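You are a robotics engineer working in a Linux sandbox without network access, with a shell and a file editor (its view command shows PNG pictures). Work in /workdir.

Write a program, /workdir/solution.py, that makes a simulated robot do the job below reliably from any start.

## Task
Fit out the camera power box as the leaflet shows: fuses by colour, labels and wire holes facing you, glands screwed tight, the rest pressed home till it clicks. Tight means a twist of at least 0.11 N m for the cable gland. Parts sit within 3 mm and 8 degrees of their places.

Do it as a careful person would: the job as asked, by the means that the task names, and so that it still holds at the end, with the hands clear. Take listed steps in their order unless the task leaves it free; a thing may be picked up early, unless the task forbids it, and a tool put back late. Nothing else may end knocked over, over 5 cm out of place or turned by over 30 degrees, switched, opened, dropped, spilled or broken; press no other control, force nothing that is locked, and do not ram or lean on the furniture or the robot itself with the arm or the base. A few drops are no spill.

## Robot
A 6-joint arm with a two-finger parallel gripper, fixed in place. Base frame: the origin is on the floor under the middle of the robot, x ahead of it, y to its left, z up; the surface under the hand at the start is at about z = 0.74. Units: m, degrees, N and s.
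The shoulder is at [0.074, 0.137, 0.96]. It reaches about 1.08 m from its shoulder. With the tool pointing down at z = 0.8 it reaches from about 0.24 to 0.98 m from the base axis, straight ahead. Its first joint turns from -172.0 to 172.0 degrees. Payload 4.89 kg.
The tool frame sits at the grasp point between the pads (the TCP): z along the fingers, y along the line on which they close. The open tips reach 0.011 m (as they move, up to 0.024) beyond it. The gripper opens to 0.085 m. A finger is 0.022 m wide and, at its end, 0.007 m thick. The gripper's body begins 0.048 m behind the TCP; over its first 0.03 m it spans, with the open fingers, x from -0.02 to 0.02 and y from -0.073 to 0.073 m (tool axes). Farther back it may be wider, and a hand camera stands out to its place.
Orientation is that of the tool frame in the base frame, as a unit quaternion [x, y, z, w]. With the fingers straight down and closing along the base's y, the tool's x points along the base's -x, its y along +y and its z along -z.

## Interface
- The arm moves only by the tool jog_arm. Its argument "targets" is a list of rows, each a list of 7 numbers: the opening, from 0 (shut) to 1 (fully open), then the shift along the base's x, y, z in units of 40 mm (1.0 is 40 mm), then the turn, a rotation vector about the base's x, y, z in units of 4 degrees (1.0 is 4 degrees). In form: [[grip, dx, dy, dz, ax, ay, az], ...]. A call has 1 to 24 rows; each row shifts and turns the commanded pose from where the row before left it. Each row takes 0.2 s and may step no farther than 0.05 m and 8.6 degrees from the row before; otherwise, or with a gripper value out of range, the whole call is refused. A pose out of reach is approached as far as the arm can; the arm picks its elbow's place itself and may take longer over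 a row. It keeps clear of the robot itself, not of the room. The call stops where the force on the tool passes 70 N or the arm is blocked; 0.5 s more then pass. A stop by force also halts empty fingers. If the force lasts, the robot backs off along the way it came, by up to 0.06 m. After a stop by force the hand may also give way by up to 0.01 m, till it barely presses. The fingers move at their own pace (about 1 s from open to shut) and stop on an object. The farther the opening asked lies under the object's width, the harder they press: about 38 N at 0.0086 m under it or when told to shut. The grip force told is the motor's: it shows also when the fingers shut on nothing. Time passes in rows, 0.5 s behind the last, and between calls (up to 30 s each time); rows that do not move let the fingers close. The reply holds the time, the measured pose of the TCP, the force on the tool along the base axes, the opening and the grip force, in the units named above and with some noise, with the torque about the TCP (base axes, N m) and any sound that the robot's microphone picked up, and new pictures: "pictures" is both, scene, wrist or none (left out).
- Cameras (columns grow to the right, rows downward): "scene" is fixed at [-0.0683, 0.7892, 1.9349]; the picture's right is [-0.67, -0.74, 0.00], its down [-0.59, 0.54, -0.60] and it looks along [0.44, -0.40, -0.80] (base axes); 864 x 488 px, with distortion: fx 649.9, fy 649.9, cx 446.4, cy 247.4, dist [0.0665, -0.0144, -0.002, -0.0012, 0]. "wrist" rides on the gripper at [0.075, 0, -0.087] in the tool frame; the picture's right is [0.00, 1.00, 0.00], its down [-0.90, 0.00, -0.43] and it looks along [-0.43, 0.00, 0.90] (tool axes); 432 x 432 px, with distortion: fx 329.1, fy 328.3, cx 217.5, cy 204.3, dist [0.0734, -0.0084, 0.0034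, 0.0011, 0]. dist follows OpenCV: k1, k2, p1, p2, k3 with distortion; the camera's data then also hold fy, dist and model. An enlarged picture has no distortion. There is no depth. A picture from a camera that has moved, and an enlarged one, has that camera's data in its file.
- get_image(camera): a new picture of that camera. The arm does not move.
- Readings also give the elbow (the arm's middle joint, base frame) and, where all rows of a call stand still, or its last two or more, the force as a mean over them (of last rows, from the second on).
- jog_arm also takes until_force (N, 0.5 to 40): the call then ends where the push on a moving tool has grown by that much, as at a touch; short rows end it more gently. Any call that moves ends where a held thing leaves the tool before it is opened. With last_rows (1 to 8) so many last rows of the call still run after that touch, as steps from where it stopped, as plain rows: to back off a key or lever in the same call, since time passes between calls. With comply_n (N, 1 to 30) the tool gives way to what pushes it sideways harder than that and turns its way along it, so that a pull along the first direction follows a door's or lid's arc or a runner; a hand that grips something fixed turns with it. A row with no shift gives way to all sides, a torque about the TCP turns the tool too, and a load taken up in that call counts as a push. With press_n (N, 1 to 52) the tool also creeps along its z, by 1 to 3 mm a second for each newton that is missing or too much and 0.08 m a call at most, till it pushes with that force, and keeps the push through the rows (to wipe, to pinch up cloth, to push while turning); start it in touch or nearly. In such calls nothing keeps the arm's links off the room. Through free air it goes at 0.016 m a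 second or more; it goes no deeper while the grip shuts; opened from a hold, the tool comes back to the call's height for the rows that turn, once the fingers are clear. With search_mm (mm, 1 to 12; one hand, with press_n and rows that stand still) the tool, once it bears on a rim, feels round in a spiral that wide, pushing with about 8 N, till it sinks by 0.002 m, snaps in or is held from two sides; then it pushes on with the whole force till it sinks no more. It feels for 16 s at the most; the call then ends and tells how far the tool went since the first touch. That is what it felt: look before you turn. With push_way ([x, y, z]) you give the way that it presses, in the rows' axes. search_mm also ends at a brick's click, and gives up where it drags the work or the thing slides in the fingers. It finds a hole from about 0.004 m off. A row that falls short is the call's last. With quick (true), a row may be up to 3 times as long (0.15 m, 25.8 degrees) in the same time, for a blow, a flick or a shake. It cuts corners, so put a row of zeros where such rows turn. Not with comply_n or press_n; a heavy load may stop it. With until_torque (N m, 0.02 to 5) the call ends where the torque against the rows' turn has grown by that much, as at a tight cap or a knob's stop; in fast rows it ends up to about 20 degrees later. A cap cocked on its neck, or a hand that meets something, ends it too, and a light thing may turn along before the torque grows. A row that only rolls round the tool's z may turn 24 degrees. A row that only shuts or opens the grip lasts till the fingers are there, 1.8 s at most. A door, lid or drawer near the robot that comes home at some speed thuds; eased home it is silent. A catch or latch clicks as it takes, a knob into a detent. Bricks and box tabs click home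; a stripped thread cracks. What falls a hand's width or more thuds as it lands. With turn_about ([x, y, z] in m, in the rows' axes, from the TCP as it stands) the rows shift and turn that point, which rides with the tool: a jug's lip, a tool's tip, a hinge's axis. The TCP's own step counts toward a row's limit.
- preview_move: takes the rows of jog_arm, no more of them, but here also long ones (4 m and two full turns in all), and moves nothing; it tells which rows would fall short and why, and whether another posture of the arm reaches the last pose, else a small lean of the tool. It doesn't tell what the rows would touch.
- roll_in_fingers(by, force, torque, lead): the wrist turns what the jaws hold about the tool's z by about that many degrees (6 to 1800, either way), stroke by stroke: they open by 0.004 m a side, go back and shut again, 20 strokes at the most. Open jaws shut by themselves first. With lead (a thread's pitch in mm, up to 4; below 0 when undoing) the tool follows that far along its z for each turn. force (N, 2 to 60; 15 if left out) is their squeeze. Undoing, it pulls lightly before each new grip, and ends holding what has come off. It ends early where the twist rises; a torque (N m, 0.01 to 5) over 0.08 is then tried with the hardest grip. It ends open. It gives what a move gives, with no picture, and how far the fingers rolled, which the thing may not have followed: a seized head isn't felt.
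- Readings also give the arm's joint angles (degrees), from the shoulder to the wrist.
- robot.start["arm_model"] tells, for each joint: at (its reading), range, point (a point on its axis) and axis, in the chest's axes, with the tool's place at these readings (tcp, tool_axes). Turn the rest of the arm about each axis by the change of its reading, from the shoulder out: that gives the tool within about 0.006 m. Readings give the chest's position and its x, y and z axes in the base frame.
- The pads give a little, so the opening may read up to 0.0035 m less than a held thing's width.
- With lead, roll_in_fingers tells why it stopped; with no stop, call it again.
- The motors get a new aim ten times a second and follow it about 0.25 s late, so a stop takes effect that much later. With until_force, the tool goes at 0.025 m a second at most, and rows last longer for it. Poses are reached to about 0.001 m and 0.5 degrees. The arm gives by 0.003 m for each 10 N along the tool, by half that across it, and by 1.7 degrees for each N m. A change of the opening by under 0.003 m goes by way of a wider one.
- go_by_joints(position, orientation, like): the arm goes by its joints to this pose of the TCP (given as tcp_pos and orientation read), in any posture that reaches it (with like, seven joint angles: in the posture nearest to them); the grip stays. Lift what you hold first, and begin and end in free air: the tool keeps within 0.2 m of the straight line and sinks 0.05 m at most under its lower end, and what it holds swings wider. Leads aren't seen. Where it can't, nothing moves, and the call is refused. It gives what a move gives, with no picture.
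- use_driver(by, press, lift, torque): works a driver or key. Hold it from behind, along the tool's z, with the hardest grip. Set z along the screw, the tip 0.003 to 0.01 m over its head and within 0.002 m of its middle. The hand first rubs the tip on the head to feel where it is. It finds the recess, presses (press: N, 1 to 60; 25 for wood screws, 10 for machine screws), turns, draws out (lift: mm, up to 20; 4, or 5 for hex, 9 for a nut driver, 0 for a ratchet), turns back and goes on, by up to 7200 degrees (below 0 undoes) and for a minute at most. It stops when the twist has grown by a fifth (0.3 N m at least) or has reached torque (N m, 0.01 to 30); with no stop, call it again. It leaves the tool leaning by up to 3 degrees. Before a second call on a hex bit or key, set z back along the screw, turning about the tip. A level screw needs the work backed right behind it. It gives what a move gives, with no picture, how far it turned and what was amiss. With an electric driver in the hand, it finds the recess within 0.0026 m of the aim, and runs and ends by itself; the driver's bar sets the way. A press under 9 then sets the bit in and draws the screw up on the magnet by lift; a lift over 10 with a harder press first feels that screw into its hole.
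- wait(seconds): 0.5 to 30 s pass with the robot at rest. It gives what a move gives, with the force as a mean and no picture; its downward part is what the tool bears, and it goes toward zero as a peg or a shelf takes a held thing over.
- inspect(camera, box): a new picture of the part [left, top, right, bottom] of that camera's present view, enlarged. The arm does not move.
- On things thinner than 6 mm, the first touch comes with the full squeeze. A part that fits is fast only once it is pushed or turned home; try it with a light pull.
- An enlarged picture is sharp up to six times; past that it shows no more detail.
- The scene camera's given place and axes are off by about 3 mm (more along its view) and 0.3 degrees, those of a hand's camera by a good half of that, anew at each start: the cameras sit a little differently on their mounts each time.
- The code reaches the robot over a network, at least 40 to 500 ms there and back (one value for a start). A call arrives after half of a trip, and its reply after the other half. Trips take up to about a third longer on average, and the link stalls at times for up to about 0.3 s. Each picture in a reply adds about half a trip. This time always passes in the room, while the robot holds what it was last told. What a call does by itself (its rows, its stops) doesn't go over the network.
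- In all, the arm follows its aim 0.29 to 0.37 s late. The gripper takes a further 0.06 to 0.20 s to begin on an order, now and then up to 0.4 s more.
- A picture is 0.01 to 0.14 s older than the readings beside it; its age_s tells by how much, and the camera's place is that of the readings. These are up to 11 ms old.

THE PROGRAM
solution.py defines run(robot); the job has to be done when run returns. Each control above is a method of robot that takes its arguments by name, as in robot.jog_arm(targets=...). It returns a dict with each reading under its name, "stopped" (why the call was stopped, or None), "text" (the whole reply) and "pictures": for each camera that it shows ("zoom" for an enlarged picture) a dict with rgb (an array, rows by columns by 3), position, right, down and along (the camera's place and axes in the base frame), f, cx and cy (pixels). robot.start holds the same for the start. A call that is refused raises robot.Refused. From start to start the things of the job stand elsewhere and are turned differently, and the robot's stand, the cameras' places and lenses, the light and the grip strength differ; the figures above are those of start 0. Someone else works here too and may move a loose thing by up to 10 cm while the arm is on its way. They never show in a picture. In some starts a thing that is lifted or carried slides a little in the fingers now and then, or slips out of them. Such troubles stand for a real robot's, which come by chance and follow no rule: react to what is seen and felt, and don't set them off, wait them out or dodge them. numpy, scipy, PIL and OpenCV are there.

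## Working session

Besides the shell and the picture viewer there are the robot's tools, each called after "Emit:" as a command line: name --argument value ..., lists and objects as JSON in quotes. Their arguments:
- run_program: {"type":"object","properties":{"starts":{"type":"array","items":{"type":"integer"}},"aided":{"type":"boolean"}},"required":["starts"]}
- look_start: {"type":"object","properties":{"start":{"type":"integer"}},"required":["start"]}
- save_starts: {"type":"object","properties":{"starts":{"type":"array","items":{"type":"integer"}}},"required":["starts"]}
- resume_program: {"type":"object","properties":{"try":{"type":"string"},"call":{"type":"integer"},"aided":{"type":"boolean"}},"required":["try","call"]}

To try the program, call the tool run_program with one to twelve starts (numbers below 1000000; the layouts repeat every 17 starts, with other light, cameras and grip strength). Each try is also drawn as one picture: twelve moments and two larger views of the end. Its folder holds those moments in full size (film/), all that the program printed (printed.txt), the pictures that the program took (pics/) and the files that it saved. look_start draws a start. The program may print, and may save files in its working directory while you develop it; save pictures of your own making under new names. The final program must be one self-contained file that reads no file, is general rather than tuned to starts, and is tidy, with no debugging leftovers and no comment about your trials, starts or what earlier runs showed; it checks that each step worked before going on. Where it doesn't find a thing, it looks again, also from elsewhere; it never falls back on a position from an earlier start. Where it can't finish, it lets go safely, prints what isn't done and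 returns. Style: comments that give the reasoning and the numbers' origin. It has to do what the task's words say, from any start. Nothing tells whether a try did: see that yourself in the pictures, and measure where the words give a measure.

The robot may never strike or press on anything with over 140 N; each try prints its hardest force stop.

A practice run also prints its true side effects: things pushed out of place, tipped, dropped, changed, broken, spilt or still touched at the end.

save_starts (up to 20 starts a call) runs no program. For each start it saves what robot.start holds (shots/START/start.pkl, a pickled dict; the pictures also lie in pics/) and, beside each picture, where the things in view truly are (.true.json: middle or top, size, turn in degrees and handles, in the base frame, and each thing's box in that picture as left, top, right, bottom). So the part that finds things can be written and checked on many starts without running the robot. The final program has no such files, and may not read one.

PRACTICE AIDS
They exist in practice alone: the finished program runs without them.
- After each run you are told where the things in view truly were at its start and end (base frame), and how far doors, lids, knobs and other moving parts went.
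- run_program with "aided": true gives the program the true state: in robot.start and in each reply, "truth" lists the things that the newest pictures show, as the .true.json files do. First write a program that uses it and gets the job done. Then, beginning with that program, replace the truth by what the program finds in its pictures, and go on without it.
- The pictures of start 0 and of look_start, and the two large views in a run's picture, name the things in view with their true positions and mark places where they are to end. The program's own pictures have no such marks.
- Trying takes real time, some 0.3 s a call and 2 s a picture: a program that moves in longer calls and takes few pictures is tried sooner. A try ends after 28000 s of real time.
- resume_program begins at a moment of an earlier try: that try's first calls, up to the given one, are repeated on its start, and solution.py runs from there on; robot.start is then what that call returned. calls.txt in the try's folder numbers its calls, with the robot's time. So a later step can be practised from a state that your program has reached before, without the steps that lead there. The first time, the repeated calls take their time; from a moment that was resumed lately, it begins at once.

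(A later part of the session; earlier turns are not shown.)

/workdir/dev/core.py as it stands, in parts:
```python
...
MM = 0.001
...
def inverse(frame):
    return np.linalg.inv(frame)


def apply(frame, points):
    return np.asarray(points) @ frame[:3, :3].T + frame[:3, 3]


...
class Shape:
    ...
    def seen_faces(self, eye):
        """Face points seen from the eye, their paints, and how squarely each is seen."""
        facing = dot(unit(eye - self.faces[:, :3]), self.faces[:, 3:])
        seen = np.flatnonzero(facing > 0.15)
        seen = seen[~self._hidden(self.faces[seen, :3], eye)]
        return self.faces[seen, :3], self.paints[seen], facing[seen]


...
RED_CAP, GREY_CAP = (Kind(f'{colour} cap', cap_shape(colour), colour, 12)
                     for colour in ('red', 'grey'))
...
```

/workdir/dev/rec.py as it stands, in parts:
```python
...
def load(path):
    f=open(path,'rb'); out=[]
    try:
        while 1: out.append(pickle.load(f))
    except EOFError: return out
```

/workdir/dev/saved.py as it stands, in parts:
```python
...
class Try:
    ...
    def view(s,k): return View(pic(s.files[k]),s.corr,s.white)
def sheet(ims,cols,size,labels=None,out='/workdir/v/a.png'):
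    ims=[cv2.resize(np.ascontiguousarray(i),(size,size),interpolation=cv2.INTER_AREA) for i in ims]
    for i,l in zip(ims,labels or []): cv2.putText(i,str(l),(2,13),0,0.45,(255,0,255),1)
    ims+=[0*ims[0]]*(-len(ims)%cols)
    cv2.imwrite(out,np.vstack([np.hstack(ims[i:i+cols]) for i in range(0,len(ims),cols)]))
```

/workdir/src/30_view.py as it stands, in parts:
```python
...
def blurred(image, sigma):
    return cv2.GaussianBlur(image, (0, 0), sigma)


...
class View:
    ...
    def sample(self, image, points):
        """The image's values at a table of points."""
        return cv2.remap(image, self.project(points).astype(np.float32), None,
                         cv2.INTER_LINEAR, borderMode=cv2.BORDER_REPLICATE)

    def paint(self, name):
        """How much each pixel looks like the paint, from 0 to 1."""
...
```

```bash
cd /workdir; cat src/60_plan.py src/70_handle.py
```

```text
# --------------------------------------------------------------- planning grips

PAD = 11 * MM          # half a finger's width
SKIM = 0.4 * MM        # how near a fingertip may come to anything
COLLAR = grid(around(8 * MM, 4 * MM), [13 * MM - GLAND.body[0, 2]])      # its rim, from the body's middle


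def play(kind):
    """How much wider than the part the fingers open."""
    return (10 if kind.large else 5) * MM


def jaws(kind, width):
    """The room that the fingers need to close on that width."""
    return fingers(width + play(kind), width)


@lru_cache(maxsize=None)
def ways_to_hold(kind):
    """Poses of the tool in the part's frame, with the width held and a cost for a poor hold."""
    thin, light = kind in FUSES.values(), kind is not BATTERY      # the battery is held deep
    closings = [turn(Z, a) @ X for a in range(0, 360, 30 if kind.round else 90)] + [Z, -Z] * thin
    holds, widths, costs = [], [], []
    for closing in closings:
        middle, half = kind.body[0], kind.body[4].copy()
        endways = abs(closing[2]) > 0.5           # from a fuse's head to the tips of its blades
        if endways:
            middle, half[2], half[0] = kind.shape.middle, kind.shape.middle[2], 7 * MM
        up = Y if endways else Z
        side = cross(closing, up)
        # A round part touches the pads along a line; a strip stands for it.
        width, wide = (2 * half[0], 4 * MM) if kind.round else (2 * abs(closing) @ half, abs(side) @ half)
        if width + play(kind) > OPEN:
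            continue
        high, shares = abs(up) @ half, (np.arange(12) - 5.5) / 6
        face = grid(shares * wide, shares * high) @ np.array([side, up])
        for tilt in range(-180, 180, 3 if thin else 5 if kind.large else 10):
            along = -turn(closing, tilt) @ up
            x = cross(closing, along)
            near = (face @ along).min()
            depths = np.arange(3 * MM, min(3 * MM - 2 * near, 31 * MM), (1 if thin else 2) * MM)
            offsets = grid(around(12 * MM, 1.5 * MM) if thin else around(0.7 * wide + 5 * MM, 4 * MM),
                           near + depths)
            touch = (ramp(PAD - abs(face @ x - offsets[:, :1]), -0.5 * MM, 0.5 * MM)
                     * ramp(offsets[:, 1:] - face @ along, -0.5 * MM, 0.5 * MM))
            area = touch.mean(1) * 4 * wide * high / MM ** 2
            good = area > (200 if kind.large else 14 if thin else 40)
            if kind is GLAND:                     # its collar would keep the pads off its body
                good &= ~((abs(COLLAR @ (x @ np.c_[side, up]) - offsets[:, :1]) < PAD + MM)
                          & (COLLAR @ (along @ np.c_[side, up]) < offsets[:, 1:] + MM)).any(1)
            lopsided = abs(touch[good] @ (face @ side)) / touch[good].sum(1) / MM
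            offsets = offsets[good]
            holds.append(pose(middle + (offsets - [0, tip(width)]) @ np.array([x, along]),
                              np.c_[x, closing, along]))
            widths.append(np.full(good.sum(), round(width, 5)))
            costs.append(40 / np.sqrt(area[good]) + (2 if kind.round else 0.3) * lopsided + 4 * endways
                         + 0.03 * (abs(offsets[:, 0]) + light * (offsets[:, 1] - near)) / MM)
    return np.concatenate(holds), np.concatenate(widths), np.concatenate(costs)


def ways_to_pinch(part):
    """The like for slight and slanting holds on a part as it lies, in the base frame."""
    shape, tools, widths, costs = part.kind.shape, [], [], []
    points = apply(part.frame, shape.faces[:, :3]) - part.middle
    normals = shape.faces[:, 3:] @ part.frame[:3, :3].T
    for yaw, roll, tilt in grid(np.arange(0, 360, 7.5), around(10, 10), around(45, 15)):
        axes = turn(Z, yaw) @ turn(X, roll) @ turn(Y, tilt) @ DOWN
        (x, y, z), facing = (points @ axes).T, normals @ axes[:, 1]
        if facing.max() < 0.95:                   # friction holds a face that slants by 18 degrees
            continue
        offsets = grid(around(15 * MM, 3 * MM), z.min() + np.array([2.5, 4, 6, 9, 12, 15]) * MM)
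        between = (abs(x - offsets[:, :1]) < PAD) & (z < offsets[:, 1:])
        low, high = np.where(between, y, 1).min(1), np.where(between, y, -1).max(1)
        area = (shape.step / MM) ** 2 * np.minimum(
            (between & (facing < -0.95) & (y < low[:, None] + 2.5 * MM)).sum(1),
            (between & (facing > 0.95) & (y > high[:, None] - 2.5 * MM)).sum(1))
        good = (area > 12) & (high - low < OPEN - 5 * MM)
        width = np.round(2 * (high - low)[good], 3) / 2
        places = np.c_[offsets[good, 0], (high + low)[good] / 2, offsets[good, 1] - tip(width)]
        tools.append(pose(part.middle + places @ axes.T, axes))
        widths.append(width)
        costs.append(30 / np.sqrt(area[good]) + (tilt / 30) ** 2)
    return np.concatenate(tools), np.concatenate(widths), np.concatenate(costs)


Grip = namedtuple('Grip', 'cost hold width')
NO_GRIP = Grip(np.inf, None, None)
# A pose of a part with what stands round it (None: an empty table anywhere in
# reach), and the tool's lean, in degrees, that costs one point there.
Site = namedtuple('Site', 'frame obstacles lean')
Move = namedtuple('Move', 'cost grip target final')      # the cost is that of all moves to come
NO_MOVE = Move(np.inf, NO_GRIP, None, False)


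class Planner:
    """Chooses how to grip a part, and where to set it down first if no grip fits both ends."""

    def __init__(self, arm, bench):
        self.arm, self.bench = arm, bench
        self.shunned = []        # poses of the tool at which something went wrong

    def site(self, part, frame, lean):
        """The slab that the part rests on is left out; the fingers may skim that."""
        lowest = apply(frame, part.kind.shape.corners)[:, 2].min()
        on_mat = lowest > self.bench.mat[2, 3] - 2.5 * MM
        return Site(frame, self.bench.obstacles(part)[2 if on_mat else 1:], lean)

    def trouble(self, tools, hand, obstacles, least=SKIM):
        """A cost for each pose of the tool: infinite if out of reach or in collision."""
        cost = np.full(len(tools), np.inf)
        able = self.arm.reaches(tools, 1) & self.arm.reaches(shifted(tools, 0.09 * Z), 1)
        tools = tools[able]
        gap = clearance(self.arm.bodies(tools, hand), obstacles, 3 * MM)
        cost[able] = (np.where(gap > least, (3 - gap / MM) ** 2 / 3, np.inf)
                      + 0.1 * abs(self.arm.stance(tools)[:, 5]))
        for tool in self.shunned:
            cost[able] += 3 * ((np.linalg.norm((tools - tool)[:, :3, 3], axis=1) < 8 * MM)
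                               & (np.linalg.norm((tools - tool)[:, :3, :3], axis=(1, 2)) < 0.35))
        return cost

    def best_grip(self, kind, *sites, limit=np.inf):
        """The cheapest grip that suits all the sites; the costly checks are made last."""
        holds, widths, cost = ways_to_hold(kind)
        floors = [apply(site.frame, kind.shape.corners)[:, 2].min() + SKIM for site in sites]
        for site, floor in zip(sites, floors):
            x, y, z, height = (site.frame[2] @ holds).T
            lowest = height + tip(widths) * z - PAD * abs(x) - (widths / 2 + 8 * MM) * abs(y)
            cost = cost + np.where((z < -0.3) & (lowest > floor),
                                   (np.degrees(np.arccos(np.clip(-z, -1, 1))) / site.lean) ** 2, np.inf)
        order, best = cost.argsort(), NO_GRIP
        for first in range(0, len(order), 200):
            batch = order[first:first + 200]
            if cost[batch[0]] >= min(best.cost, limit):
                break
            for width in np.unique(widths[batch]):
                chosen = batch[widths[batch] == width]
                for site, floor in zip(sites, floors):
                    chosen = chosen[bottom_of(placed(site.frame @ holds[chosen], HAND_BODY)) > floor]
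                    if site.obstacles is not None:
                        cost[chosen] += self.trouble(site.frame @ holds[chosen], jaws(kind, width),
                                                     site.obstacles)
                    chosen = chosen[cost[chosen] < min(best.cost, limit)]
                if len(chosen):
                    k = chosen[cost[chosen].argmin()]
                    best = Grip(cost[k], holds[k], width)
        return best

    @staticmethod
    def rest(kind, up):
        """The part on an empty table with that direction of it pointing up."""
        frame = pose(axes=righting(up)) @ pose(-kind.shape.middle)
        return Site(shifted(frame, -Z * apply(frame, kind.shape.corners)[:, 2].min()), None, 30)

    def rests(self, part):
        """The part on each face that will bear it; the best first."""
        kind = part.kind
        ups = [Z] if kind.large else [Z, X, -X, Y, -Y]
        if kind in FUSES.values():      # it lies safest flat, but from its head can only be put on end
            ups = [Y, -Y] if part.frame[2, 2] > -0.7 else [X, -X]
        return [self.rest(kind, up) for up in ups]

    def plan(self, part, seat=None):
        """The next move toward the seat, or with no seat just out of the way."""
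        kind, here = part.kind, self.site(part, part.frame, 30)
        # A gland is rolled about the tool's axis, so it must be held straight.
        seats = [] if seat is None else [
            self.site(part, seat @ pose(axes=turn(Z, a)), 3 if kind is GLAND else 12)
            for a in range(0, 360, 360 // min(kind.folds, 4))]

        def to_seat(site):
            best = NO_MOVE
            for end in seats:
                grip = self.best_grip(kind, site, end, limit=best.cost)
                best = best if grip is NO_GRIP else Move(grip.cost, grip, end.frame, True)
            return best

        direct = to_seat(here)
        if direct.cost < 10:        # no two grips together are cheaper
            return direct
        rests, detours = self.rests(part), []
        onward = [to_seat(rest).grip for rest in rests]
        for rest, last in zip(rests, onward):
            first = self.best_grip(kind, rest, here, limit=direct.cost)
            detours.append((first.cost + (last.cost if seats else 0) + 1, rest, first, last))
            if seats and rest is not rests[0] and first is not NO_GRIP:
                second = self.best_grip(kind, rest, rests[0])
                detours.append((first.cost + second.cost + onward[0].cost + 2, rest, first, second))
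        for cost, rest, first, second in sorted(detours, key=lambda detour: detour[0]):
            spot = self.free_spot(part, rest, first, second) if cost < direct.cost else None
            if spot is not None:
                return Move(cost, first, spot, False)
        return direct

    def free_spot(self, part, rest, *grips):
        """The nearest clear, level place where the part can rest with room for the grips."""
        bench, mat, kind = self.bench, self.bench.mat, part.kind
        margin = kind.shape.radius / MM + 12
        spots = level_grid(mat, np.arange(-190, 211, 20), around(540, 20), 0).reshape(-1, 3)
        spots[:, 2] = bench.ground(spots)
        spots = spots[within(TABLE, mat, spots, margin + 30) & ~within(BOX, bench.box, spots)
                      & (within(MAT, mat, spots, margin - 8) | ~within(MAT, mat, spots, -margin))]
        obstacles = np.vstack([bench.obstacles(part)[2:], bench.cloths])
        room = placed(pose(spots), cuboids(span(0, 0, 2 * margin, 2 * margin, 1, 60)))
        spots = spots[clearance(room, obstacles) > 0]
        spots = spots[(np.linalg.norm(spots - part.middle, axis=1)
                       + np.linalg.norm(spots - bench.box[:3, 3], axis=1)).argsort()]
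        yaws = np.array([turn(Z, yaw) for yaw in range(0, 360, 30)])
        for first in range(0, len(spots), 30):
            frames = (pose(spots[first:first + 30, None], yaws) @ rest.frame).reshape(-1, 4, 4)
            on_table = ~within(MAT, mat, frames[:, :3, 3])
            cost = np.linspace(0, 0.3, len(frames))
            for grip in grips:
                if grip is not NO_GRIP:
                    tools, hand = frames @ grip.hold, jaws(kind, grip.width)
                    cost += self.trouble(tools, hand, obstacles)
                    cost[on_table] += self.trouble(tools[on_table], hand, bench.obstacles()[1:2])
            if cost.min() < 1.5:
                return frames[cost.argmin()]
        return None

    def refuge(self, part, origin, grip):
        """Where to put a held part down as it lay, with room for a better grip if that can be had."""
        rest = self.rest(part.kind, origin[2, :3])
        better = min((self.best_grip(part.kind, rest, other) for other in self.rests(part)),
                     key=lambda other: other.cost)
        for second in (better, NO_GRIP):
            spot = self.free_spot(part, rest, grip, second)
            if spot is not None:
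                return spot
        return origin

    def blockers(self, part):
        """The loose parts that alone keep the fingers from this one."""
        here = self.site(part, part.frame, 30)
        if self.best_grip(part.kind, here) is not NO_GRIP:
            return []
        slabs = len(self.bench.obstacles(part)) - len(here.obstacles)
        return [other for other in self.bench.loose()
                if 0 < np.linalg.norm(other.middle - part.middle) < 0.05 + other.kind.shape.radius
                and self.best_grip(part.kind, here._replace(
                    obstacles=self.bench.obstacles(part, other)[slabs:])) is not NO_GRIP]

    def pinch(self, part):
        """A grip that will just lift a part out of a tight spot.

        The fingers open 2 mm less than usual, and may use up the 1.5 mm by which
        their cuboids overstate them.
        """
        tools, widths, cost = ways_to_pinch(part)
        obstacles = self.bench.obstacles(part)
        for width in np.unique(widths):
            hand = fingers(width - 2 * MM + play(part.kind), width)
            cost[widths == width] += self.trouble(tools[widths == width], hand, obstacles, -1.5 * MM)
        if cost.min(initial=np.inf) == np.inf:
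            return NO_GRIP
        return Grip(cost.min(), inverse(part.frame) @ tools[cost.argmin()], widths[cost.argmin()] - 2 * MM)

    def shove(self, part):
        """A push with the flat of a finger that leaves the part where it can be gripped.

        Gives the opening, the tool's first pose and the way that it goes.
        """
        kind, middle, options = part.kind, part.middle, []
        obstacles = self.site(part, part.frame, 30).obstacles
        yaw, tilt, flip, aside, length = np.hsplit(grid(
            np.arange(0, 360, 7.5), (0, -24, 24, -40, 40, -46, 46, -51, 51), (90, -90),
            around(6 * MM, 6 * MM), (18 * MM, 32 * MM)), 5)
        turns = [Rotation.from_rotvec(v, degrees=True).as_matrix() for v in (yaw * Z, tilt * X, flip * Z)]
        axes, ways = turns[0] @ turns[1] @ turns[2] @ DOWN, turns[0][..., 0]
        pushes, shares = ways * length, (0.25, 0.5, 0.75, 1)
        rear = ((part.corners - middle) @ ways.T).min(0)[:, None] - 2.5 * MM
        # The part may brush past things, but should not be driven into them.
        jam = np.min([clearance(placed(shifted(part.frame, share * pushes + MM * Z), kind.shape.boxes),
                                obstacles, 0.0) for share in shares], 0)
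        base = ((tilt / 30) ** 2 + 0.1 * abs(aside) / MM).ravel() - 2 * jam / MM
        base[(jam < -2.5 * MM) | ~within(TABLE, self.bench.mat, middle + pushes, 25)] = np.inf
        for opening, flat in ((0, 7.5 * MM), (0.05, -0.025), (OPEN, -OPEN / 2)):
            hand = fingers(opening)
            tips = middle + ways * (rear - flat) + cross(Z, ways) * aside
            tips[:, 2] = part.corners[:, 2].min() + 1 * MM + PAD * abs(axes[:, 2, 0])
            tools = pose(tips - tip(opening) * axes[..., 2], axes)
            cost = base + self.trouble(tools, hand, np.vstack([obstacles, part.boxes]))
            cost += np.max([self.trouble(shifted(tools, share * pushes), hand, obstacles)
                            for share in shares], 0)
            options += [(cost[k], opening, tools[k], k) for k in np.flatnonzero(cost < np.inf)]
        options.sort(key=lambda option: option[0])
        level = min(part.frame[:3, :3].T, key=lambda axis: abs(axis[2]))
        for _, opening, tool, k in options[:40]:
            # Pushed by a flat, the part squares up to it.
            square = (yaw[k, 0] - np.degrees(np.arctan2(level[1], level[0])) + 45) % 90 - 45
            end = shifted(turned_about(middle, turn(Z, square)) @ part.frame, pushes[k] - 4 * MM * ways[k])
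            if self.best_grip(kind, self.site(part, end, 30)) is not NO_GRIP:
                return opening, tool, pushes[k]
        if not options:
            raise Setback(f'the fingers cannot get at the {kind.name}')
        return *options[0][1:3], pushes[options[0][3]]


# ------------------------------------------------------------- handling parts

class Handler:
    """Picks parts up, carries them and sets them down, checking each by eye."""

    def __init__(self, robot):
        self.pilot = Pilot(robot)
        self.scout = Scout(self.pilot)
        self.bench = self.scout.bench
        self.planner = Planner(self.pilot.arm, self.bench)
        self.held = None         # the gripped part's pose in the tool's frame
        self.origin = None       # the pose that it was picked from

    def look_at(self, part):
        return self.scout.look(part.middle, part.kind.shape.radius + 8 * MM, part)

    def recheck(self, part, views):
        """Takes one more picture of a lying part and corrects its pose by all so far."""
        views.append(self.look_at(part))
        # If the pictures disagree, the part has been nudged and only the last one counts.
        for reaches, trust in (((2, 1.5, 1, 0.6), 1), ((4, 3, 2, 1.5, 1, 0.6), 4)):
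            frame = refine(part.kind.shape, part.frame, views, reaches,
                           belief(part.frame, (trust, trust, 0.3), np.multiply((0.7, 0.7, 4), trust)))
            edges, paint = agreement(part.kind, frame, views[-1:])
            if edges > 0.6:
                break
            del views[:-1]
        log('recheck', part, views[-1], frame, edges, paint)
        if edges < (0.5 if paint > 0.25 else 0.6):     # the hand's shadow can hide the paint
            raise Setback(f'the {part.kind.name} is not where it was')
        part.frame = frame

    def pick(self, part, grip, slack=2 * MM):
        """Grips and lifts the part; the width felt may differ from the planned one by the slack."""
        pilot, name, views = self.pilot, part.kind.name, []
        pilot.opening = grip.width + play(part.kind)
        tool = part.frame @ grip.hold
        way = free_way(tool)
        self.planner.shunned.append(tool)          # till the grip has proved good
        pilot.travel(pilot.above(tool, way))
        self.recheck(part, views)
        hover = part.corners[:, 2].max() + 3 * MM - bottom_of(placed(tool, fingers(grip.width)[:2]))
        for height in (hover, 0):
            tool = shifted(part.frame @ grip.hold, way * height / way[2])
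            if not pilot.feel(tool):
                pilot.settle(tool)
            elif np.linalg.norm((tool - pilot.tool)[:3, 3]) > 2 * MM:
                raise Setback(f'the fingers met something on their way to the {name}')
            self.recheck(part, views)
        pilot.grip(grip.width - 11 * MM)           # the full squeeze comes 8.6 mm under the width
        # A finger that meets the tips of a fuse's blades may ride over them to its body.
        short = grip.width - pilot.width
        ridden = BLADE * MM * abs(grip.hold[2, 1]) * (short > 3 * MM)
        if abs(short - ridden) > slack:
            raise Setback(f'the fingers did not close squarely on the {name}')
        # Closing centres the part and squares it to the pads; the rest of its pose stays.
        self.origin, self.held = part.frame, inverse(shifted(grip.hold, Z * ridden / 2))
        off = apply(inverse(pilot.tool), part.middle) - apply(self.held, part.kind.shape.middle)
        self.held = shifted(self.held, off * [1, 0, 1])
        self.check_hold(part, grounded=True)
        pilot.rise()
        self.planner.shunned.pop()

    def check_hold(self, part, grounded=False):
        """Looks how the part sits in the fingers now; gives how far it has slid."""
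        pilot, kind = self.pilot, part.kind
        part.frame = pilot.tool @ self.held
        if not pilot.holding:
            raise Setback(f'the {kind.name} has slipped out of the fingers')
        view = self.look_at(part)
        part.frame = pilot.tool @ self.held
        # The pads mirror the part, so its edges beside them are left out.
        view.blockers = np.vstack([view.blockers, placed(self.bench.box, CASE), placed(
            pilot.tool, fingers(pilot.width, max(pilot.width - 3 * MM, 0.7 * pilot.width))[:2])])
        edges, frame = follow_slide(kind, part.frame, view, pilot.tool[:3, 1], grounded)
        log('hold', part, view, frame, edges)
        if edges < 0.45:
            raise Setback(f'the {kind.name} has shifted too far in the fingers')
        before, part.frame, self.held = part.middle, frame, inverse(pilot.tool) @ frame
        pilot.load = placed(self.held, kind.shape.boxes)
        return np.linalg.norm(part.middle - before)

    def bring(self, part, frame, *heights, slide=np.inf):
        """Carries the part over a pose and lowers it by stages, each making up for the last one's error."""
        pilot = self.pilot
        if pilot.holding:
            pilot.travel(pilot.above(frame @ inverse(self.held)))
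        for height in (*heights, None):
            if self.check_hold(part) > slide:
                raise Setback(f'the {part.kind.name} has slid and needs a new grip')
            if height and pilot.feel(shifted(frame, height * Z) @ inverse(self.held)):
                raise Setback(f'the {part.kind.name} met something on its way down')

    def let_go(self, part):
        pilot = self.pilot
        part.frame = pilot.tool @ self.held
        pilot.grip(pilot.width + play(part.kind))
        self.held, pilot.load = None, cuboids()

    def set_down(self, part, frame):
        self.bring(part, frame, 5 * MM)
        self.pilot.press(shifted(frame, -2 * MM * Z) @ inverse(self.held), 2)
        self.let_go(part)
        self.pilot.rise()

    def dislodge(self, part, pinch):
        """Gets a part out of a spot where no proper grip fits, by a pinch or else a shove."""
        grip = self.planner.pinch(part) if pinch else NO_GRIP
        if grip is NO_GRIP:
            self.shove(part)
        else:
            log('PINCH', round(grip.cost, 1), grip.width)
            self.pick(part, grip, 6 * MM)
            self.free_hand(part)

    def shove(self, part):
        pilot = self.pilot
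        pilot.opening, tool, push = self.planner.shove(part)
        self.planner.shunned.append(tool)          # a second shove should be another one
        pilot.travel(pilot.above(tool))
        for height in (part.corners[:, 2].max() - part.corners[:, 2].min() + 5 * MM, 0):
            if pilot.feel(shifted(tool, height * Z)):
                raise Setback(f'the finger met something beside the {part.kind.name}')
            pilot.settle(shifted(tool, height * Z))
        pilot.feel(shifted(tool, push), 8, 3 * MM)
        part.frame = shifted(part.frame, (pilot.tool - tool)[:3, 3] - 3 * MM * unit(push))
        pilot.follow([shifted(pilot.tool, -2 * MM * unit(push))])
        pilot.rise()

    def free_hand(self, part):
        """Sets down what is held, by feel and on a clear spot, and draws the hand back."""
        pilot = self.pilot
        if self.held is not None and pilot.holding:
            pilot.rise()
            grip = Grip(0, inverse(self.held), pilot.width)
            tool = self.planner.refuge(part, self.origin, grip) @ grip.hold
            self.planner.shunned.append(tool)
            with suppress(Setback):
                pilot.travel(pilot.above(tool))
            tool = shifted(pilot.tool, (tool - pilot.tool)[2, 3] * Z)
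            if pilot.holding:
                pilot.feel(shifted(tool, 20 * MM * Z), 3)      # from a touch it springs back 10 mm
                pilot.press(shifted(tool, -5 * MM * Z), 2)
        if self.held is not None:
            self.let_go(part)
        elif pilot.holding:
            pilot.grip(pilot.width + play(part.kind))
        pilot.rise()
```

```bash
cd /workdir; cat src/80_job.py; cat dev/saved.py dev/greyset.py; cat dev/ed.py
```

```text
# -------------------------------------------------------------------- the job

TWIST = 0.17      # N m: the 0.11 asked for, and three times the noise of the wrist's reading

# A part, its seat in the box, how deep it goes in (mm) and the push that takes it home (N).
Step = namedtuple('Step', 'kind seat depth push')


def leaflet(fuse_kinds):
    """The steps in their order. Each push is a third more than the force at which the catch gives."""
    # The fuses go in from the left, so that the leaning hand is over empty sockets.
    return ([Step(GLAND, (BOSS_X, y, 15), 6.5, 5) for y in BOSS_YS]
            + [Step(kind, (FUSE_X, y, 14.7), 6.5, 16) for kind, y in zip(fuse_kinds, COLUMNS)][::-1]
            + [Step(COVER, (FUSE_X, COLUMNS[2], BOARD_TOP), 4, 16)]
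            + [Step(TERMINAL, (TERMINAL_X, y, 10.5), 6.8, 8) for y in COLUMNS[::-1]]
            + [Step(RELAY, (MODULE_X, y, 10.2), 6.8, 19) for y in RELAY_YS[::-1]]
            + [Step(SURGE, (MODULE_X, SURGE_Y, 10.2), 6.8, 19), Step(BATTERY, (*TRAY, 6), 18.4, 16),
               Step(RED_CAP, (POST, 0, 52), 7.5, 12), Step(GREY_CAP, (-POST, 0, 52), 7.5, 12)])


class Fitter(Handler):
    """Takes the leaflet's steps."""

    def seat_of(self, step):
        """The caps' seats are given in the battery's frame, which has 1 mm of play in its tray."""
        base = self.bench.box
        if step.kind in (RED_CAP, GREY_CAP):
            base = next(part.frame for part in self.bench.parts if part.kind is BATTERY and part.seated)
        return base @ pose(np.array(step.seat) * MM)

    def choose(self, step):
        """The part that is easiest to fit and its next move; failing that, one that is in its way."""
        seat, parts = self.seat_of(step), self.bench.loose(step.kind)
        # One that has fallen into the box goes first, before others hem it in.
        parts = [part for part in parts if within(BOX, self.bench.box, part.middle)] or parts
        plans = [(part, self.planner.plan(part, seat)) for part in parts]
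        if all(move is NO_MOVE for _, move in plans):
            plans += [(other, self.planner.plan(other))
                      for part, _ in plans for other in self.planner.blockers(part)]
        return min(plans, key=lambda plan: plan[1].cost)

    def take(self, step):
        """Works at one step till its part is home; False if it cannot be done."""
        for attempt in range(16):
            for again in (1, 2, 3):
                if not self.bench.loose(step.kind):
                    self.scout.survey(again)
            if not self.bench.loose(step.kind):
                return False
            part, move = self.choose(step)
            log('MOVE', part.kind.name, move.final, *(() if move is NO_MOVE else (round(move.cost, 1), angle((part.frame @ move.grip.hold)[:3, 2], -Z).round(), angle((move.target @ move.grip.hold)[:3, 2], -Z).round(), move.grip.hold[:3, 3] / MM)))
            nudged = within(BOX, self.bench.box, part.middle, -15)      # the box stands loose
            try:
                if move is NO_MOVE:
                    self.dislodge(part, pinch=attempt % 3 < 2)
                else:
                    self.pick(part, move.grip)
                    if move.final:
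                        self.fit(part, move.target, step)
                        return True
                    self.set_down(part, move.target)
            except Setback as setback:
                print(f'Looking again for the {part.kind.name}: {setback}.')
                log('SETBACK', setback)
                self.free_hand(part)
                nudged = True
            if nudged:
                with suppress(Setback):
                    self.scout.track_box(self.seat_of(step)[:3, 3])
            self.scout.find_again(part)
        return False

    def fit(self, part, seat, step):
        pilot, kind = self.pilot, part.kind
        self.enter(part, seat, step)
        self.let_go(part)
        home = self.screw(seat) if kind is GLAND else pilot.clicked
        pilot.rise()
        # A weak grip slides before the catch gives; the fingertips then finish the push.
        for force in (25, 40, None):
            proud = self.inspect(part, step)
            log('PROUD', kind.name, proud and round(proud / MM, 1), home, pilot.sounds)
            if kind is GLAND:
                if not home or (proud or 0) > 2.5 * MM:
                    raise Setback('the gland did not screw down')
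                break
            if home:
                break
            if proud is None:
                raise Setback(f'the {kind.name} does not stand in its place')
            if proud < 1.2 * MM and (kind is BATTERY or force is None):
                break
            if force is None:
                raise Setback(f'the {kind.name} will not go home')
            self.press_home(part, force)
            home = pilot.clicked
        part.seated = True

    def enter(self, part, seat, step):
        """Sets the held part into its mouth lightly, feeling round if it lands on the rim, then presses."""
        pilot, kind, depth = self.pilot, part.kind, step.depth * MM

        def entered():
            off = (pilot.tool @ self.held - seat)[:3, 3]
            log('AT', off / MM, pilot.sounds)
            return pilot.clicked or (off[2] < depth - 0.9 * MM and np.hypot(*off[:2]) < 2.5 * MM)

        for search in (2, 4):
            # After a slide, a small part's depth in the picture is less sure than its mouth is wide.
            self.bring(part, seat, max(depth + 15 * MM, 30 * MM * (kind is COVER)), depth + 4 * MM,
                       slide=np.inf if kind.large else 1.5 * MM)
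            tool, pilot.sounds = seat @ inverse(self.held), ''
            pilot.settle(shifted(tool, (depth + 3 * MM) * Z), [1, 1, 0.3])
            log('AT', (pilot.tool - tool)[:3, 3] / MM)
            pilot.press(tool, 3)
            if not entered():
                pilot.jog([pilot.row()] * 4, press_n=min(step.push, 8), search_mm=search, push_way=[0, 0, -1])
            if entered():
                if not pilot.clicked and kind is not GLAND:
                    pilot.press(shifted(pilot.tool, (tool - pilot.tool)[2, 3] * Z), step.push)
                pilot.relax()
                log('PRESSED', search, (pilot.tool - tool)[:3, 3] / MM, pilot.sounds)
                # A fuse that has missed its slot would topple between the sockets.
                if pilot.clicked or kind not in FUSES.values():
                    return
            pilot.rise()
        raise Setback(f'the {kind.name} does not go into its place')

    def screw(self, seat):
        """Centres the open fingers on the gland and screws it in (M16: three turns of 1.5 mm)."""
        pilot = self.pilot
        pilot.grip(32 * MM)
        tool = pose([*seat[:2, 3], pilot.tool[2, 3]], turn(Z, pilot.heading()) @ DOWN)
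        pilot.follow([tool])
        pilot.settle(tool)
        for _ in range(3):
            stop = pilot.call('roll_in_fingers', by=1440, lead=1.5, torque=TWIST)['stopped'] or ''
            pilot.opening = pilot.width
            if 'torque asked' in stop:
                return True
        return False

    def inspect(self, part, step):
        """How far the part stands proud of its seat, by two pictures; None if it is not there."""
        kind = part.kind
        part.frame = pose(self.seat_of(step)[:3, 3], righting(part.frame[:3, 2]) @ part.frame[:3, :3])
        views = [self.look_at(part)]
        self.scout.track_box(part.middle)
        views.append(self.look_at(part))
        for view in views:
            view.blockers = np.vstack([view.blockers, placed(self.bench.box, CASE)])
        seat = self.seat_of(step)
        starts = [shifted(seat, height * MM * Z) for height in np.arange(0, min(step.depth, 7), 3)]
        frames = [refine(kind.shape, start, views, (2, 1.5, 1, 0.6), belief(start, (1, 1, 2), (1, 1, 2)))
                  for start in starts]
        frame = max(frames, key=lambda frame: merit_of(kind, frame, views))
        edges, paint = agreement(kind, frame, views)
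        off = frame[:3, 3] - seat[:3, 3]
        log('seated', part, views[-1], frame, edges, paint)
        log('SEATED', kind.name, step.seat[1], off / MM, turn_between(seat, frame), round(edges, 2), round(paint, 2), round(merit_of(kind, frame, views) - merit_of(kind, frame @ pose(axes=turn(Z, 180)), views), 3))
        if edges < 0.55 or paint < 0.3 or np.hypot(*off[:2]) > 3 * MM or kind.apart(frame, seat) > 8:
            part.frame = seat
            return None
        part.frame = frame
        return off[2]

    def press_home(self, part, force):
        """Presses on the part's top with the shut fingertips."""
        pilot = self.pilot
        pilot.grip(0)
        top = np.r_[part.middle[:2], part.corners[:, 2].max()]
        tool = pose(top + tip(0) * Z, DOWN)
        pilot.travel(pilot.above(shifted(tool, 8 * MM * Z)))
        if not pilot.feel(shifted(tool, 3 * MM * Z)):
            pilot.settle(shifted(tool, 3 * MM * Z))
            pilot.press(shifted(tool, -6 * MM * Z), force)
        pilot.rise()

    def mend(self):
        """Where a catch has let go, presses on the three nearest fitted parts till one clicks."""
        pilot, parts = self.pilot, [part for part in self.bench.parts if part.seated]
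        # Glands and battery have no catch, and the cover shields the fuses.
        safe = [GLAND, BATTERY] + list(FUSES.values()) * any(part.kind is COVER for part in parts)
        parts = [part for part in parts if part.kind not in safe]
        pops, pilot.pops = pilot.pops, []
        for place in pops:
            pilot.sounds, spot = '', placed(pose([place]), cuboids(span(0, 0, 1, 1, 0, 1)))
            for part in sorted(parts, key=lambda part: clearance(spot, part.boxes, 1.0)[0])[:3]:
                if not pilot.clicked:
                    with suppress(Setback):
                        self.press_home(part, 25)
            if not pilot.clicked:
                print('A catch was heard to let go; the parts near it are pressed again, but none clicked.')
            self.scout.track_box(place)


def run(robot):
    try:
        fitter = Fitter(robot)
    except Setback as setback:
        print(f'Nothing is fitted: {setback}.')
        return
    steps = leaflet(fitter.scout.fuse_kinds)
    with suppress(Setback):
        fitter.scout.survey()
        log('SURVEY done', fitter)
        while steps and fitter.take(steps[0]):
            steps.pop(0)
            fitter.mend()
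    fitter.pilot.opening = OPEN
    fitter.pilot.rise()
    print('Not fitted: ' + ', '.join(step.kind.name for step in steps) if steps else 'The box is fitted out.')
# offline access to the pictures of a try of the clean build
from ov import *
import json,os
def pic(f):
    p=json.load(open(f[:-4]+'.json')); p['rgb']=cv2.imread(f)[:,:,::-1]; return p
class Try:
    def __init__(s,run,start):
        s.d=d=f'/workdir/runs/{run}_start{start}'
        s.files=sorted(glob.glob(d+'/pics/*_zoom.png'),key=lambda f:int(os.path.basename(f).split('_')[0]))
        s.calls=[int(l.split()[0]) for l in open(d+'/calls.txt') if l.split()[-1]=='inspect']
        s.f=np.array([json.load(open(f[:-4]+'.json'))['f'] for f in s.files])
        s.k0=int(np.argmax(s.f<s.f.min()*1.001))
        while s.f[s.k0+1]<s.f.min()*1.8 or not np.isclose(s.f[s.k0+1],s.f[s.k0+4],rtol=1e-3): s.k0+=1
        if not os.path.exists(d+'/cal.pkl'):
            box=[pickle.load(open(f,'rb'))['box'] for f in glob.glob('/workdir/runs/0*/state.pkl') if int(f.split('start')[1].split('/')[0])%17==start%17][0]
            views,boxes=[],[]
            for f in s.files[s.k0-7:s.k0]:
                v=View(pic(f)); b=locate_labels(v,box,1 if views else 8)
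                if b is not None: box=b; views.append(v); boxes.append(b)
            corr,box,mis=calibrate(views,boxes); wide=View(pic(s.files[s.k0]),corr)
            mat=level_grid(box,[-145,-130,-115,115,130],around(200,10),0).reshape(-1,3)
            pickle.dump((corr,box,np.median(wide.sample(wide.rgb,mat[None,wide.shows(mat)])[0],0)),open(d+'/cal.pkl','wb'))
        s.corr,s.box,s.white=pickle.load(open(d+'/cal.pkl','rb')); s.bench=Bench(s.box)
    def view(s,k): return View(pic(s.files[k]),s.corr,s.white)
def sheet(ims,cols,size,labels=None,out='/workdir/v/a.png'):
    ims=[cv2.resize(np.ascontiguousarray(i),(size,size),interpolation=cv2.INTER_AREA) for i in ims]
    for i,l in zip(ims,labels or []): cv2.putText(i,str(l),(2,13),0,0.45,(255,0,255),1)
    ims+=[0*ims[0]]*(-len(ims)%cols)
    cv2.imwrite(out,np.vstack([np.hstack(ims[i:i+cols]) for i in range(0,len(ims),cols)]))
from saved import *
# per try: the grey cap's pose, its close views, and the first survey's views
lay={}
for f in sorted(glob.glob('/workdir/runs/0*/state.pkl')):
    o=pickle.load(open(f,'rb')); s=int(f.split('start')[1].split('/')[0])
    for n,fr in o['parts']:
        if n=='grey cap': lay[s%17]=inverse(o['box'])@fr
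out=[]
for d in sorted(glob.glob('/workdir/runs/01[12346]_start*')):
    run,s=d.split('/')[-1].split('_start'); s=int(s)
    if any(o[1]==s for o in out): continue
    T=Try(run,s); fr=T.box@lay[s%17]; p=apply(fr,GREY_CAP.shape.middle); ks=[]
    for k,f in enumerate(T.files):
        j=json.load(open(f[:-4]+'.json')); j['rgb']=np.zeros((432,432,3)); v=View(j,T.corr)
        if np.linalg.norm(v.project(p)-216)<70 and 0.22<np.linalg.norm(v.eye-p)<0.3 and T.f[k]>1200: ks.append(k)
    if len(ks)>=2:
        vs=[T.view(k) for k in ks[:2]]; m,f2=identify(GREY_CAP,vs,p,T.bench,[fr])[0]
        print(run,s,s%17,apply(inverse(T.box),p)/MM,ks[:6],round(m,2),agreement(GREY_CAP,f2,vs)); fr=f2
    out.append((run,s,fr,ks[:6]))
pickle.dump(out,open('grey.pkl','wb'))
def sub(path,*pairs):
    path='/workdir/src/'+[f for f in __import__('os').listdir('/workdir/src') if path in f][0]
    s=open(path).read()
    for a,b in zip(pairs[::2],pairs[1::2]):
        if isinstance(a,tuple):
            i=s.index(a[0]); j=s.index(a[1],i) if a[1] else len(s); s=s[:i]+b+s[j:]
        else:
            assert s.count(a)==1,(path,a,s.count(a)); s=s.replace(a,b)
    open(path,'w').write(s)
```

```bash
cd /workdir/dev; export OMP_NUM_THREADS=1 OPENBLAS_NUM_THREADS=1; cat > greystat.py <<'E'
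from saved import *
G=pickle.load(open('grey.pkl','rb')); ims=[];labs=[]
for run,s,fr,ks in G:
    if len(ks)<2: print(s,'none'); continue
    T=Try(run,s); v=T.view(ks[0]); v.paint('grey'); h,sa,val,_=v.cache['hsv']
    pts,paints,facing=GREY_CAP.shape.seen_faces(apply(inverse(fr),v.eye)); pts=apply(fr,pts[facing>0.4])
    sm=blurred(v.rgb,1.2)/v.white
    c=v.sample(sm,pts[None])[0]
    mid=apply(fr,GREY_CAP.shape.middle)
    ring=mid+np.array([[np.cos(a),np.sin(a),0] for a in np.arange(0,6.28,.1)])@v.frame[:3,:3].T*22*MM
    r=v.sample(sm,ring[None])[0]
    q=lambda x:np.percentile(x,[15,50,85]).round(3)
    print(s,s%17,'white',T.white.round(),'cap v',q(c[:,1]),'b/r',q(c[:,2]/c[:,0]),'| ring v',q(r[:,1]),'b/r',q(r[:,2]/r[:,0]),'paint',v.sample(v.paint('grey'),pts[None]).mean().round(2))
    ims.append(np.uint8(v.rgb[:,:,::-1])); labs.append(s)
sheet(ims,8,150,labs)
E
python3 greystat.py
```

```text
16 16 white [163. 160. 141.] cap v [0.28 0.71 0.79] b/r [0.97 1.04 1.05] | ring v [0.87 0.92 0.96] b/r [0.99 1.   1.  ] paint 0.42
17 0 white [134. 129. 113.] cap v [0.28 0.91 1.23] b/r [1.06 1.07 1.18] | ring v [0.75 0.83 0.9 ] b/r [1.48 1.52 1.55] paint 0.78
18 1 white [146. 143. 141.] cap v [0.25 0.71 0.72] b/r [1.05 1.07 1.17] | ring v [0.34 0.57 0.6 ] b/r [1.57 1.61 1.65] paint 0.68
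19 2 white [140. 136. 130.] cap v [0.26 0.87 0.99] b/r [1.05 1.06 1.19] | ring v [0.67 0.72 0.75] b/r [1.51 1.54 1.58] paint 0.73
20 3 white [149. 142. 128.] cap v [0.27 0.78 0.92] b/r [0.95 1.05 1.06] | ring v [0.59 0.95 1.04] b/r [1.   1.01 1.5 ] paint 0.55
21 4 white [157. 162. 155.] cap v [0.27 0.79 0.81] b/r [1.07 1.08 1.23] | ring v [0.57 0.63 0.66] b/r [1.59 1.61 1.63] paint 0.8
22 5 white [134. 128. 114.] cap v [0.42 0.6  0.65] b/r [1.04 1.05 1.06] | ring v [0.54 0.78 0.91] b/r [0.91 0.97 0.99] paint 0.74
23 6 white [137. 134. 117.] cap v [0.3 0.7 0.7] b/r [1.05 1.05 1.23] | ring v [0.54 0.58 0.6 ] b/r [1.65 1.67 1.7 ] paint 0.79
24 7 white [168. 159. 140.] cap v [0.38 0.65 0.65] b/r [1.02 1.03 1.14] | ring v [0.51 0.54 0.55] b/r [1.61 1.66 1.7 ] paint 0.46
25 8 white [152. 155. 143.] cap v [0.41 0.67 0.68] b/r [1.04 1.05 1.06] | ring v [0.37 0.77 0.92] b/r [0.97 0.98 1.71] paint 0.76
26 9 white [142. 140. 129.] cap v [0.31 0.84 0.9 ] b/r [0.97 1.05 1.05] | ring v [0.67 1.   1.08] b/r [0.99 1.   1.57] paint 0.53
27 10 white [135. 133. 126.] cap v [0.33 0.81 0.84] b/r [0.99 1.06 1.06] | ring v [0.74 0.93 1.02] b/r [0.99 1.   1.  ] paint 0.58
28 11 white [177. 178. 163.] cap v [0.28 0.79 0.85] b/r [0.98 1.06 1.06] | ring v [0.58 0.89 0.96] b/r [1.   1.   1.54] paint 0.58
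29 12 white [156. 166. 164.] cap v [0.35 0.85 0.86] b/r [1.01 1.06 1.07] | ring v [0.9  1.01 1.04] b/r [0.99 1.   1.  ] paint 0.57
30 13 white [158. 154. 141.] cap v [0.32 0.63 0.65] b/r [1.03 1.05 1.06] | ring v [0.34 0.77 0.9 ] b/r [0.85 0.97 0.99] paint 0.64
31 14 white [132. 134. 126.] cap v [0.31 0.77 0.78] b/r [1.04 1.05 1.18] | ring v [0.58 0.65 0.66] b/r [1.6  1.63 1.68] paint 0.79
32 15 white [140. 145. 138.] cap v [0.29 0.87 0.92] b/r [0.99 1.05 1.06] | ring v [0.78 0.94 1.  ] b/r [0.99 1.   1.01] paint 0.55
33 none
34 0 white [158. 156. 139.] cap v [0.26 0.99 1.  ] b/r [1.06 1.07 1.14] | ring v [0.62 0.69 0.74] b/r [1.49 1.53 1.55] paint 0.71
35 1 white [153. 161. 158.] cap v [0.25 0.73 0.74] b/r [1.06 1.07 1.2 ] | ring v [0.33 0.58 0.62] b/r [1.58 1.6  1.65] paint 0.71
36 2 white [178. 161. 142.] cap v [0.33 1.01 1.18] b/r [1.05 1.06 1.16] | ring v [0.82 0.89 0.9 ] b/r [1.49 1.51 1.54] paint 0.83
37 3 white [143. 132. 115.] cap v [0.35 0.88 1.04] b/r [0.96 1.05 1.05] | ring v [0.66 1.07 1.17] b/r [1.   1.01 1.49] paint 0.54
40 6 white [136. 133. 123.] cap v [0.3  0.69 0.69] b/r [1.05 1.06 1.23] | ring v [0.53 0.57 0.59] b/r [1.67 1.69 1.73] paint 0.87
45 11 white [140. 137. 125.] cap v [0.3  0.77 0.95] b/r [0.98 1.05 1.05] | ring v [0.63 0.98 1.06] b/r [0.99 1.   1.54] paint 0.56
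46 12 white [151. 151. 141.] cap v [0.29 0.95 0.97] b/r [0.97 1.05 1.06] | ring v [0.72 0.94 0.96] b/r [0.96 1.   1.  ] paint 0.57
47 13 white [174. 166. 149.] cap v [0.29 0.58 0.59] b/r [1.02 1.04 1.05] | ring v [0.33 0.68 0.83] b/r [0.85 0.97 0.98] paint 0.4
48 14 white [142. 144. 140.] cap v [0.43 0.64 0.65] b/r [1.05 1.06 1.18] | ring v [0.5  0.53 0.54] b/r [1.65 1.7  1.75] paint 0.97
49 15 white [171. 169. 156.] cap v [0.28 0.78 0.91] b/r [0.97 1.05 1.06] | ring v [0.8  0.92 0.99] b/r [1.   1.   1.01] paint 0.54
50 16 white [156. 153. 145.] cap v [0.37 0.69 0.7 ] b/r [1.01 1.06 1.06] | ring v [0.88 0.93 0.94] b/r [0.98 0.99 0.99] paint 0.72
51 0 white [164. 160. 141.] cap v [0.23 0.73 0.98] b/r [1.05 1.06 1.13] | ring v [0.61 0.68 0.73] b/r [1.48 1.52 1.55] paint 0.63
52 1 white [150. 145. 131.] cap v [0.24 0.57 0.58] b/r [1.04 1.05 1.09] | ring v [0.27 0.46 0.48] b/r [1.56 1.6  1.62] paint 0.55
53 2 white [135. 123. 106.] cap v [0.22 0.79 1.  ] b/r [1.05 1.06 1.18] | ring v [0.68 0.73 0.75] b/r [1.5  1.53 1.56] paint 0.61
54 3 white [135. 132. 120.] cap v [0.29 0.9  0.93] b/r [0.97 1.05 1.06] | ring v [0.6  0.95 1.04] b/r [0.99 1.01 1.5 ] paint 0.58
55 4 white [149. 146. 132.] cap v [0.27 0.84 1.01] b/r [1.06 1.07 1.18] | ring v [0.67 0.72 0.75] b/r [1.49 1.55 1.6 ] paint 0.76
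57 6 white [154. 154. 144.] cap v [0.32 0.74 0.74] b/r [1.04 1.05 1.22] | ring v [0.57 0.62 0.63] b/r [1.63 1.65 1.68] paint 0.8
1014 11 white [170. 172. 165.] cap v [0.31 0.78 0.89] b/r [1.01 1.05 1.06] | ring v [0.59 0.92 0.99] b/r [1.   1.   1.53] paint 0.63
2018 12 white [128. 128. 115.] cap v [0.27 0.72 1.  ] b/r [0.97 1.07 1.07] | ring v [0.74 0.97 1.  ] b/r [0.97 1.   1.01] paint 0.54
3022 13 white [168. 168. 149.] cap v [0.31 0.66 0.67] b/r [1.02 1.04 1.05] | ring v [0.36 0.75 0.91] b/r [0.86 0.96 0.99] paint 0.42
4026 14 white [125. 125. 112.] cap v [0.49 0.73 0.73] b/r [1.05 1.07 1.18] | ring v [0.57 0.6  0.61] b/r [1.66 1.7  1.76] paint 0.99
5030 15 white [152. 141. 120.] cap v [0.24 0.67 0.91] b/r [0.93 1.06 1.07] | ring v [0.76 0.87 0.95] b/r [1.   1.   1.01] paint 0.53
56 5 white [161. 169. 160.] cap v [0.46 0.65 0.69] b/r [1.04 1.05 1.07] | ring v [0.56 0.82 0.95] b/r [0.91 0.95 0.99] paint 0.73
58 7 white [169. 164. 148.] cap v [0.29 0.73 0.73] b/r [1.03 1.03 1.26] | ring v [0.57 0.61 0.62] b/r [1.6  1.64 1.66] paint 0.31
59 8 white [133. 133. 127.] cap v [0.44 0.72 0.73] b/r [1.04 1.05 1.07] | ring v [0.41 0.84 0.99] b/r [0.98 0.99 1.67] paint 0.83
60 9 white [179. 169. 146.] cap v [0.56 0.81 0.81] b/r [1.04 1.05 1.1 ] | ring v [0.55 1.03 1.04] b/r [0.99 1.   1.66] paint 0.82
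6017 16 white [157. 144. 129.] cap v [0.3  0.74 0.75] b/r [0.97 1.03 1.04] | ring v [0.9  0.96 0.99] b/r [0.97 0.98 0.99] paint 0.32
61 10 white [148. 147. 137.] cap v [0.36 0.86 0.9 ] b/r [0.98 1.05 1.06] | ring v [0.81 0.98 1.08] b/r [0.99 1.   1.  ] paint 0.55
7010 6 white [159. 155. 141.] cap v [0.22 0.66 0.66] b/r [1.04 1.05 1.17] | ring v [0.51 0.54 0.56] b/r [1.58 1.6  1.62] paint 0.54
```

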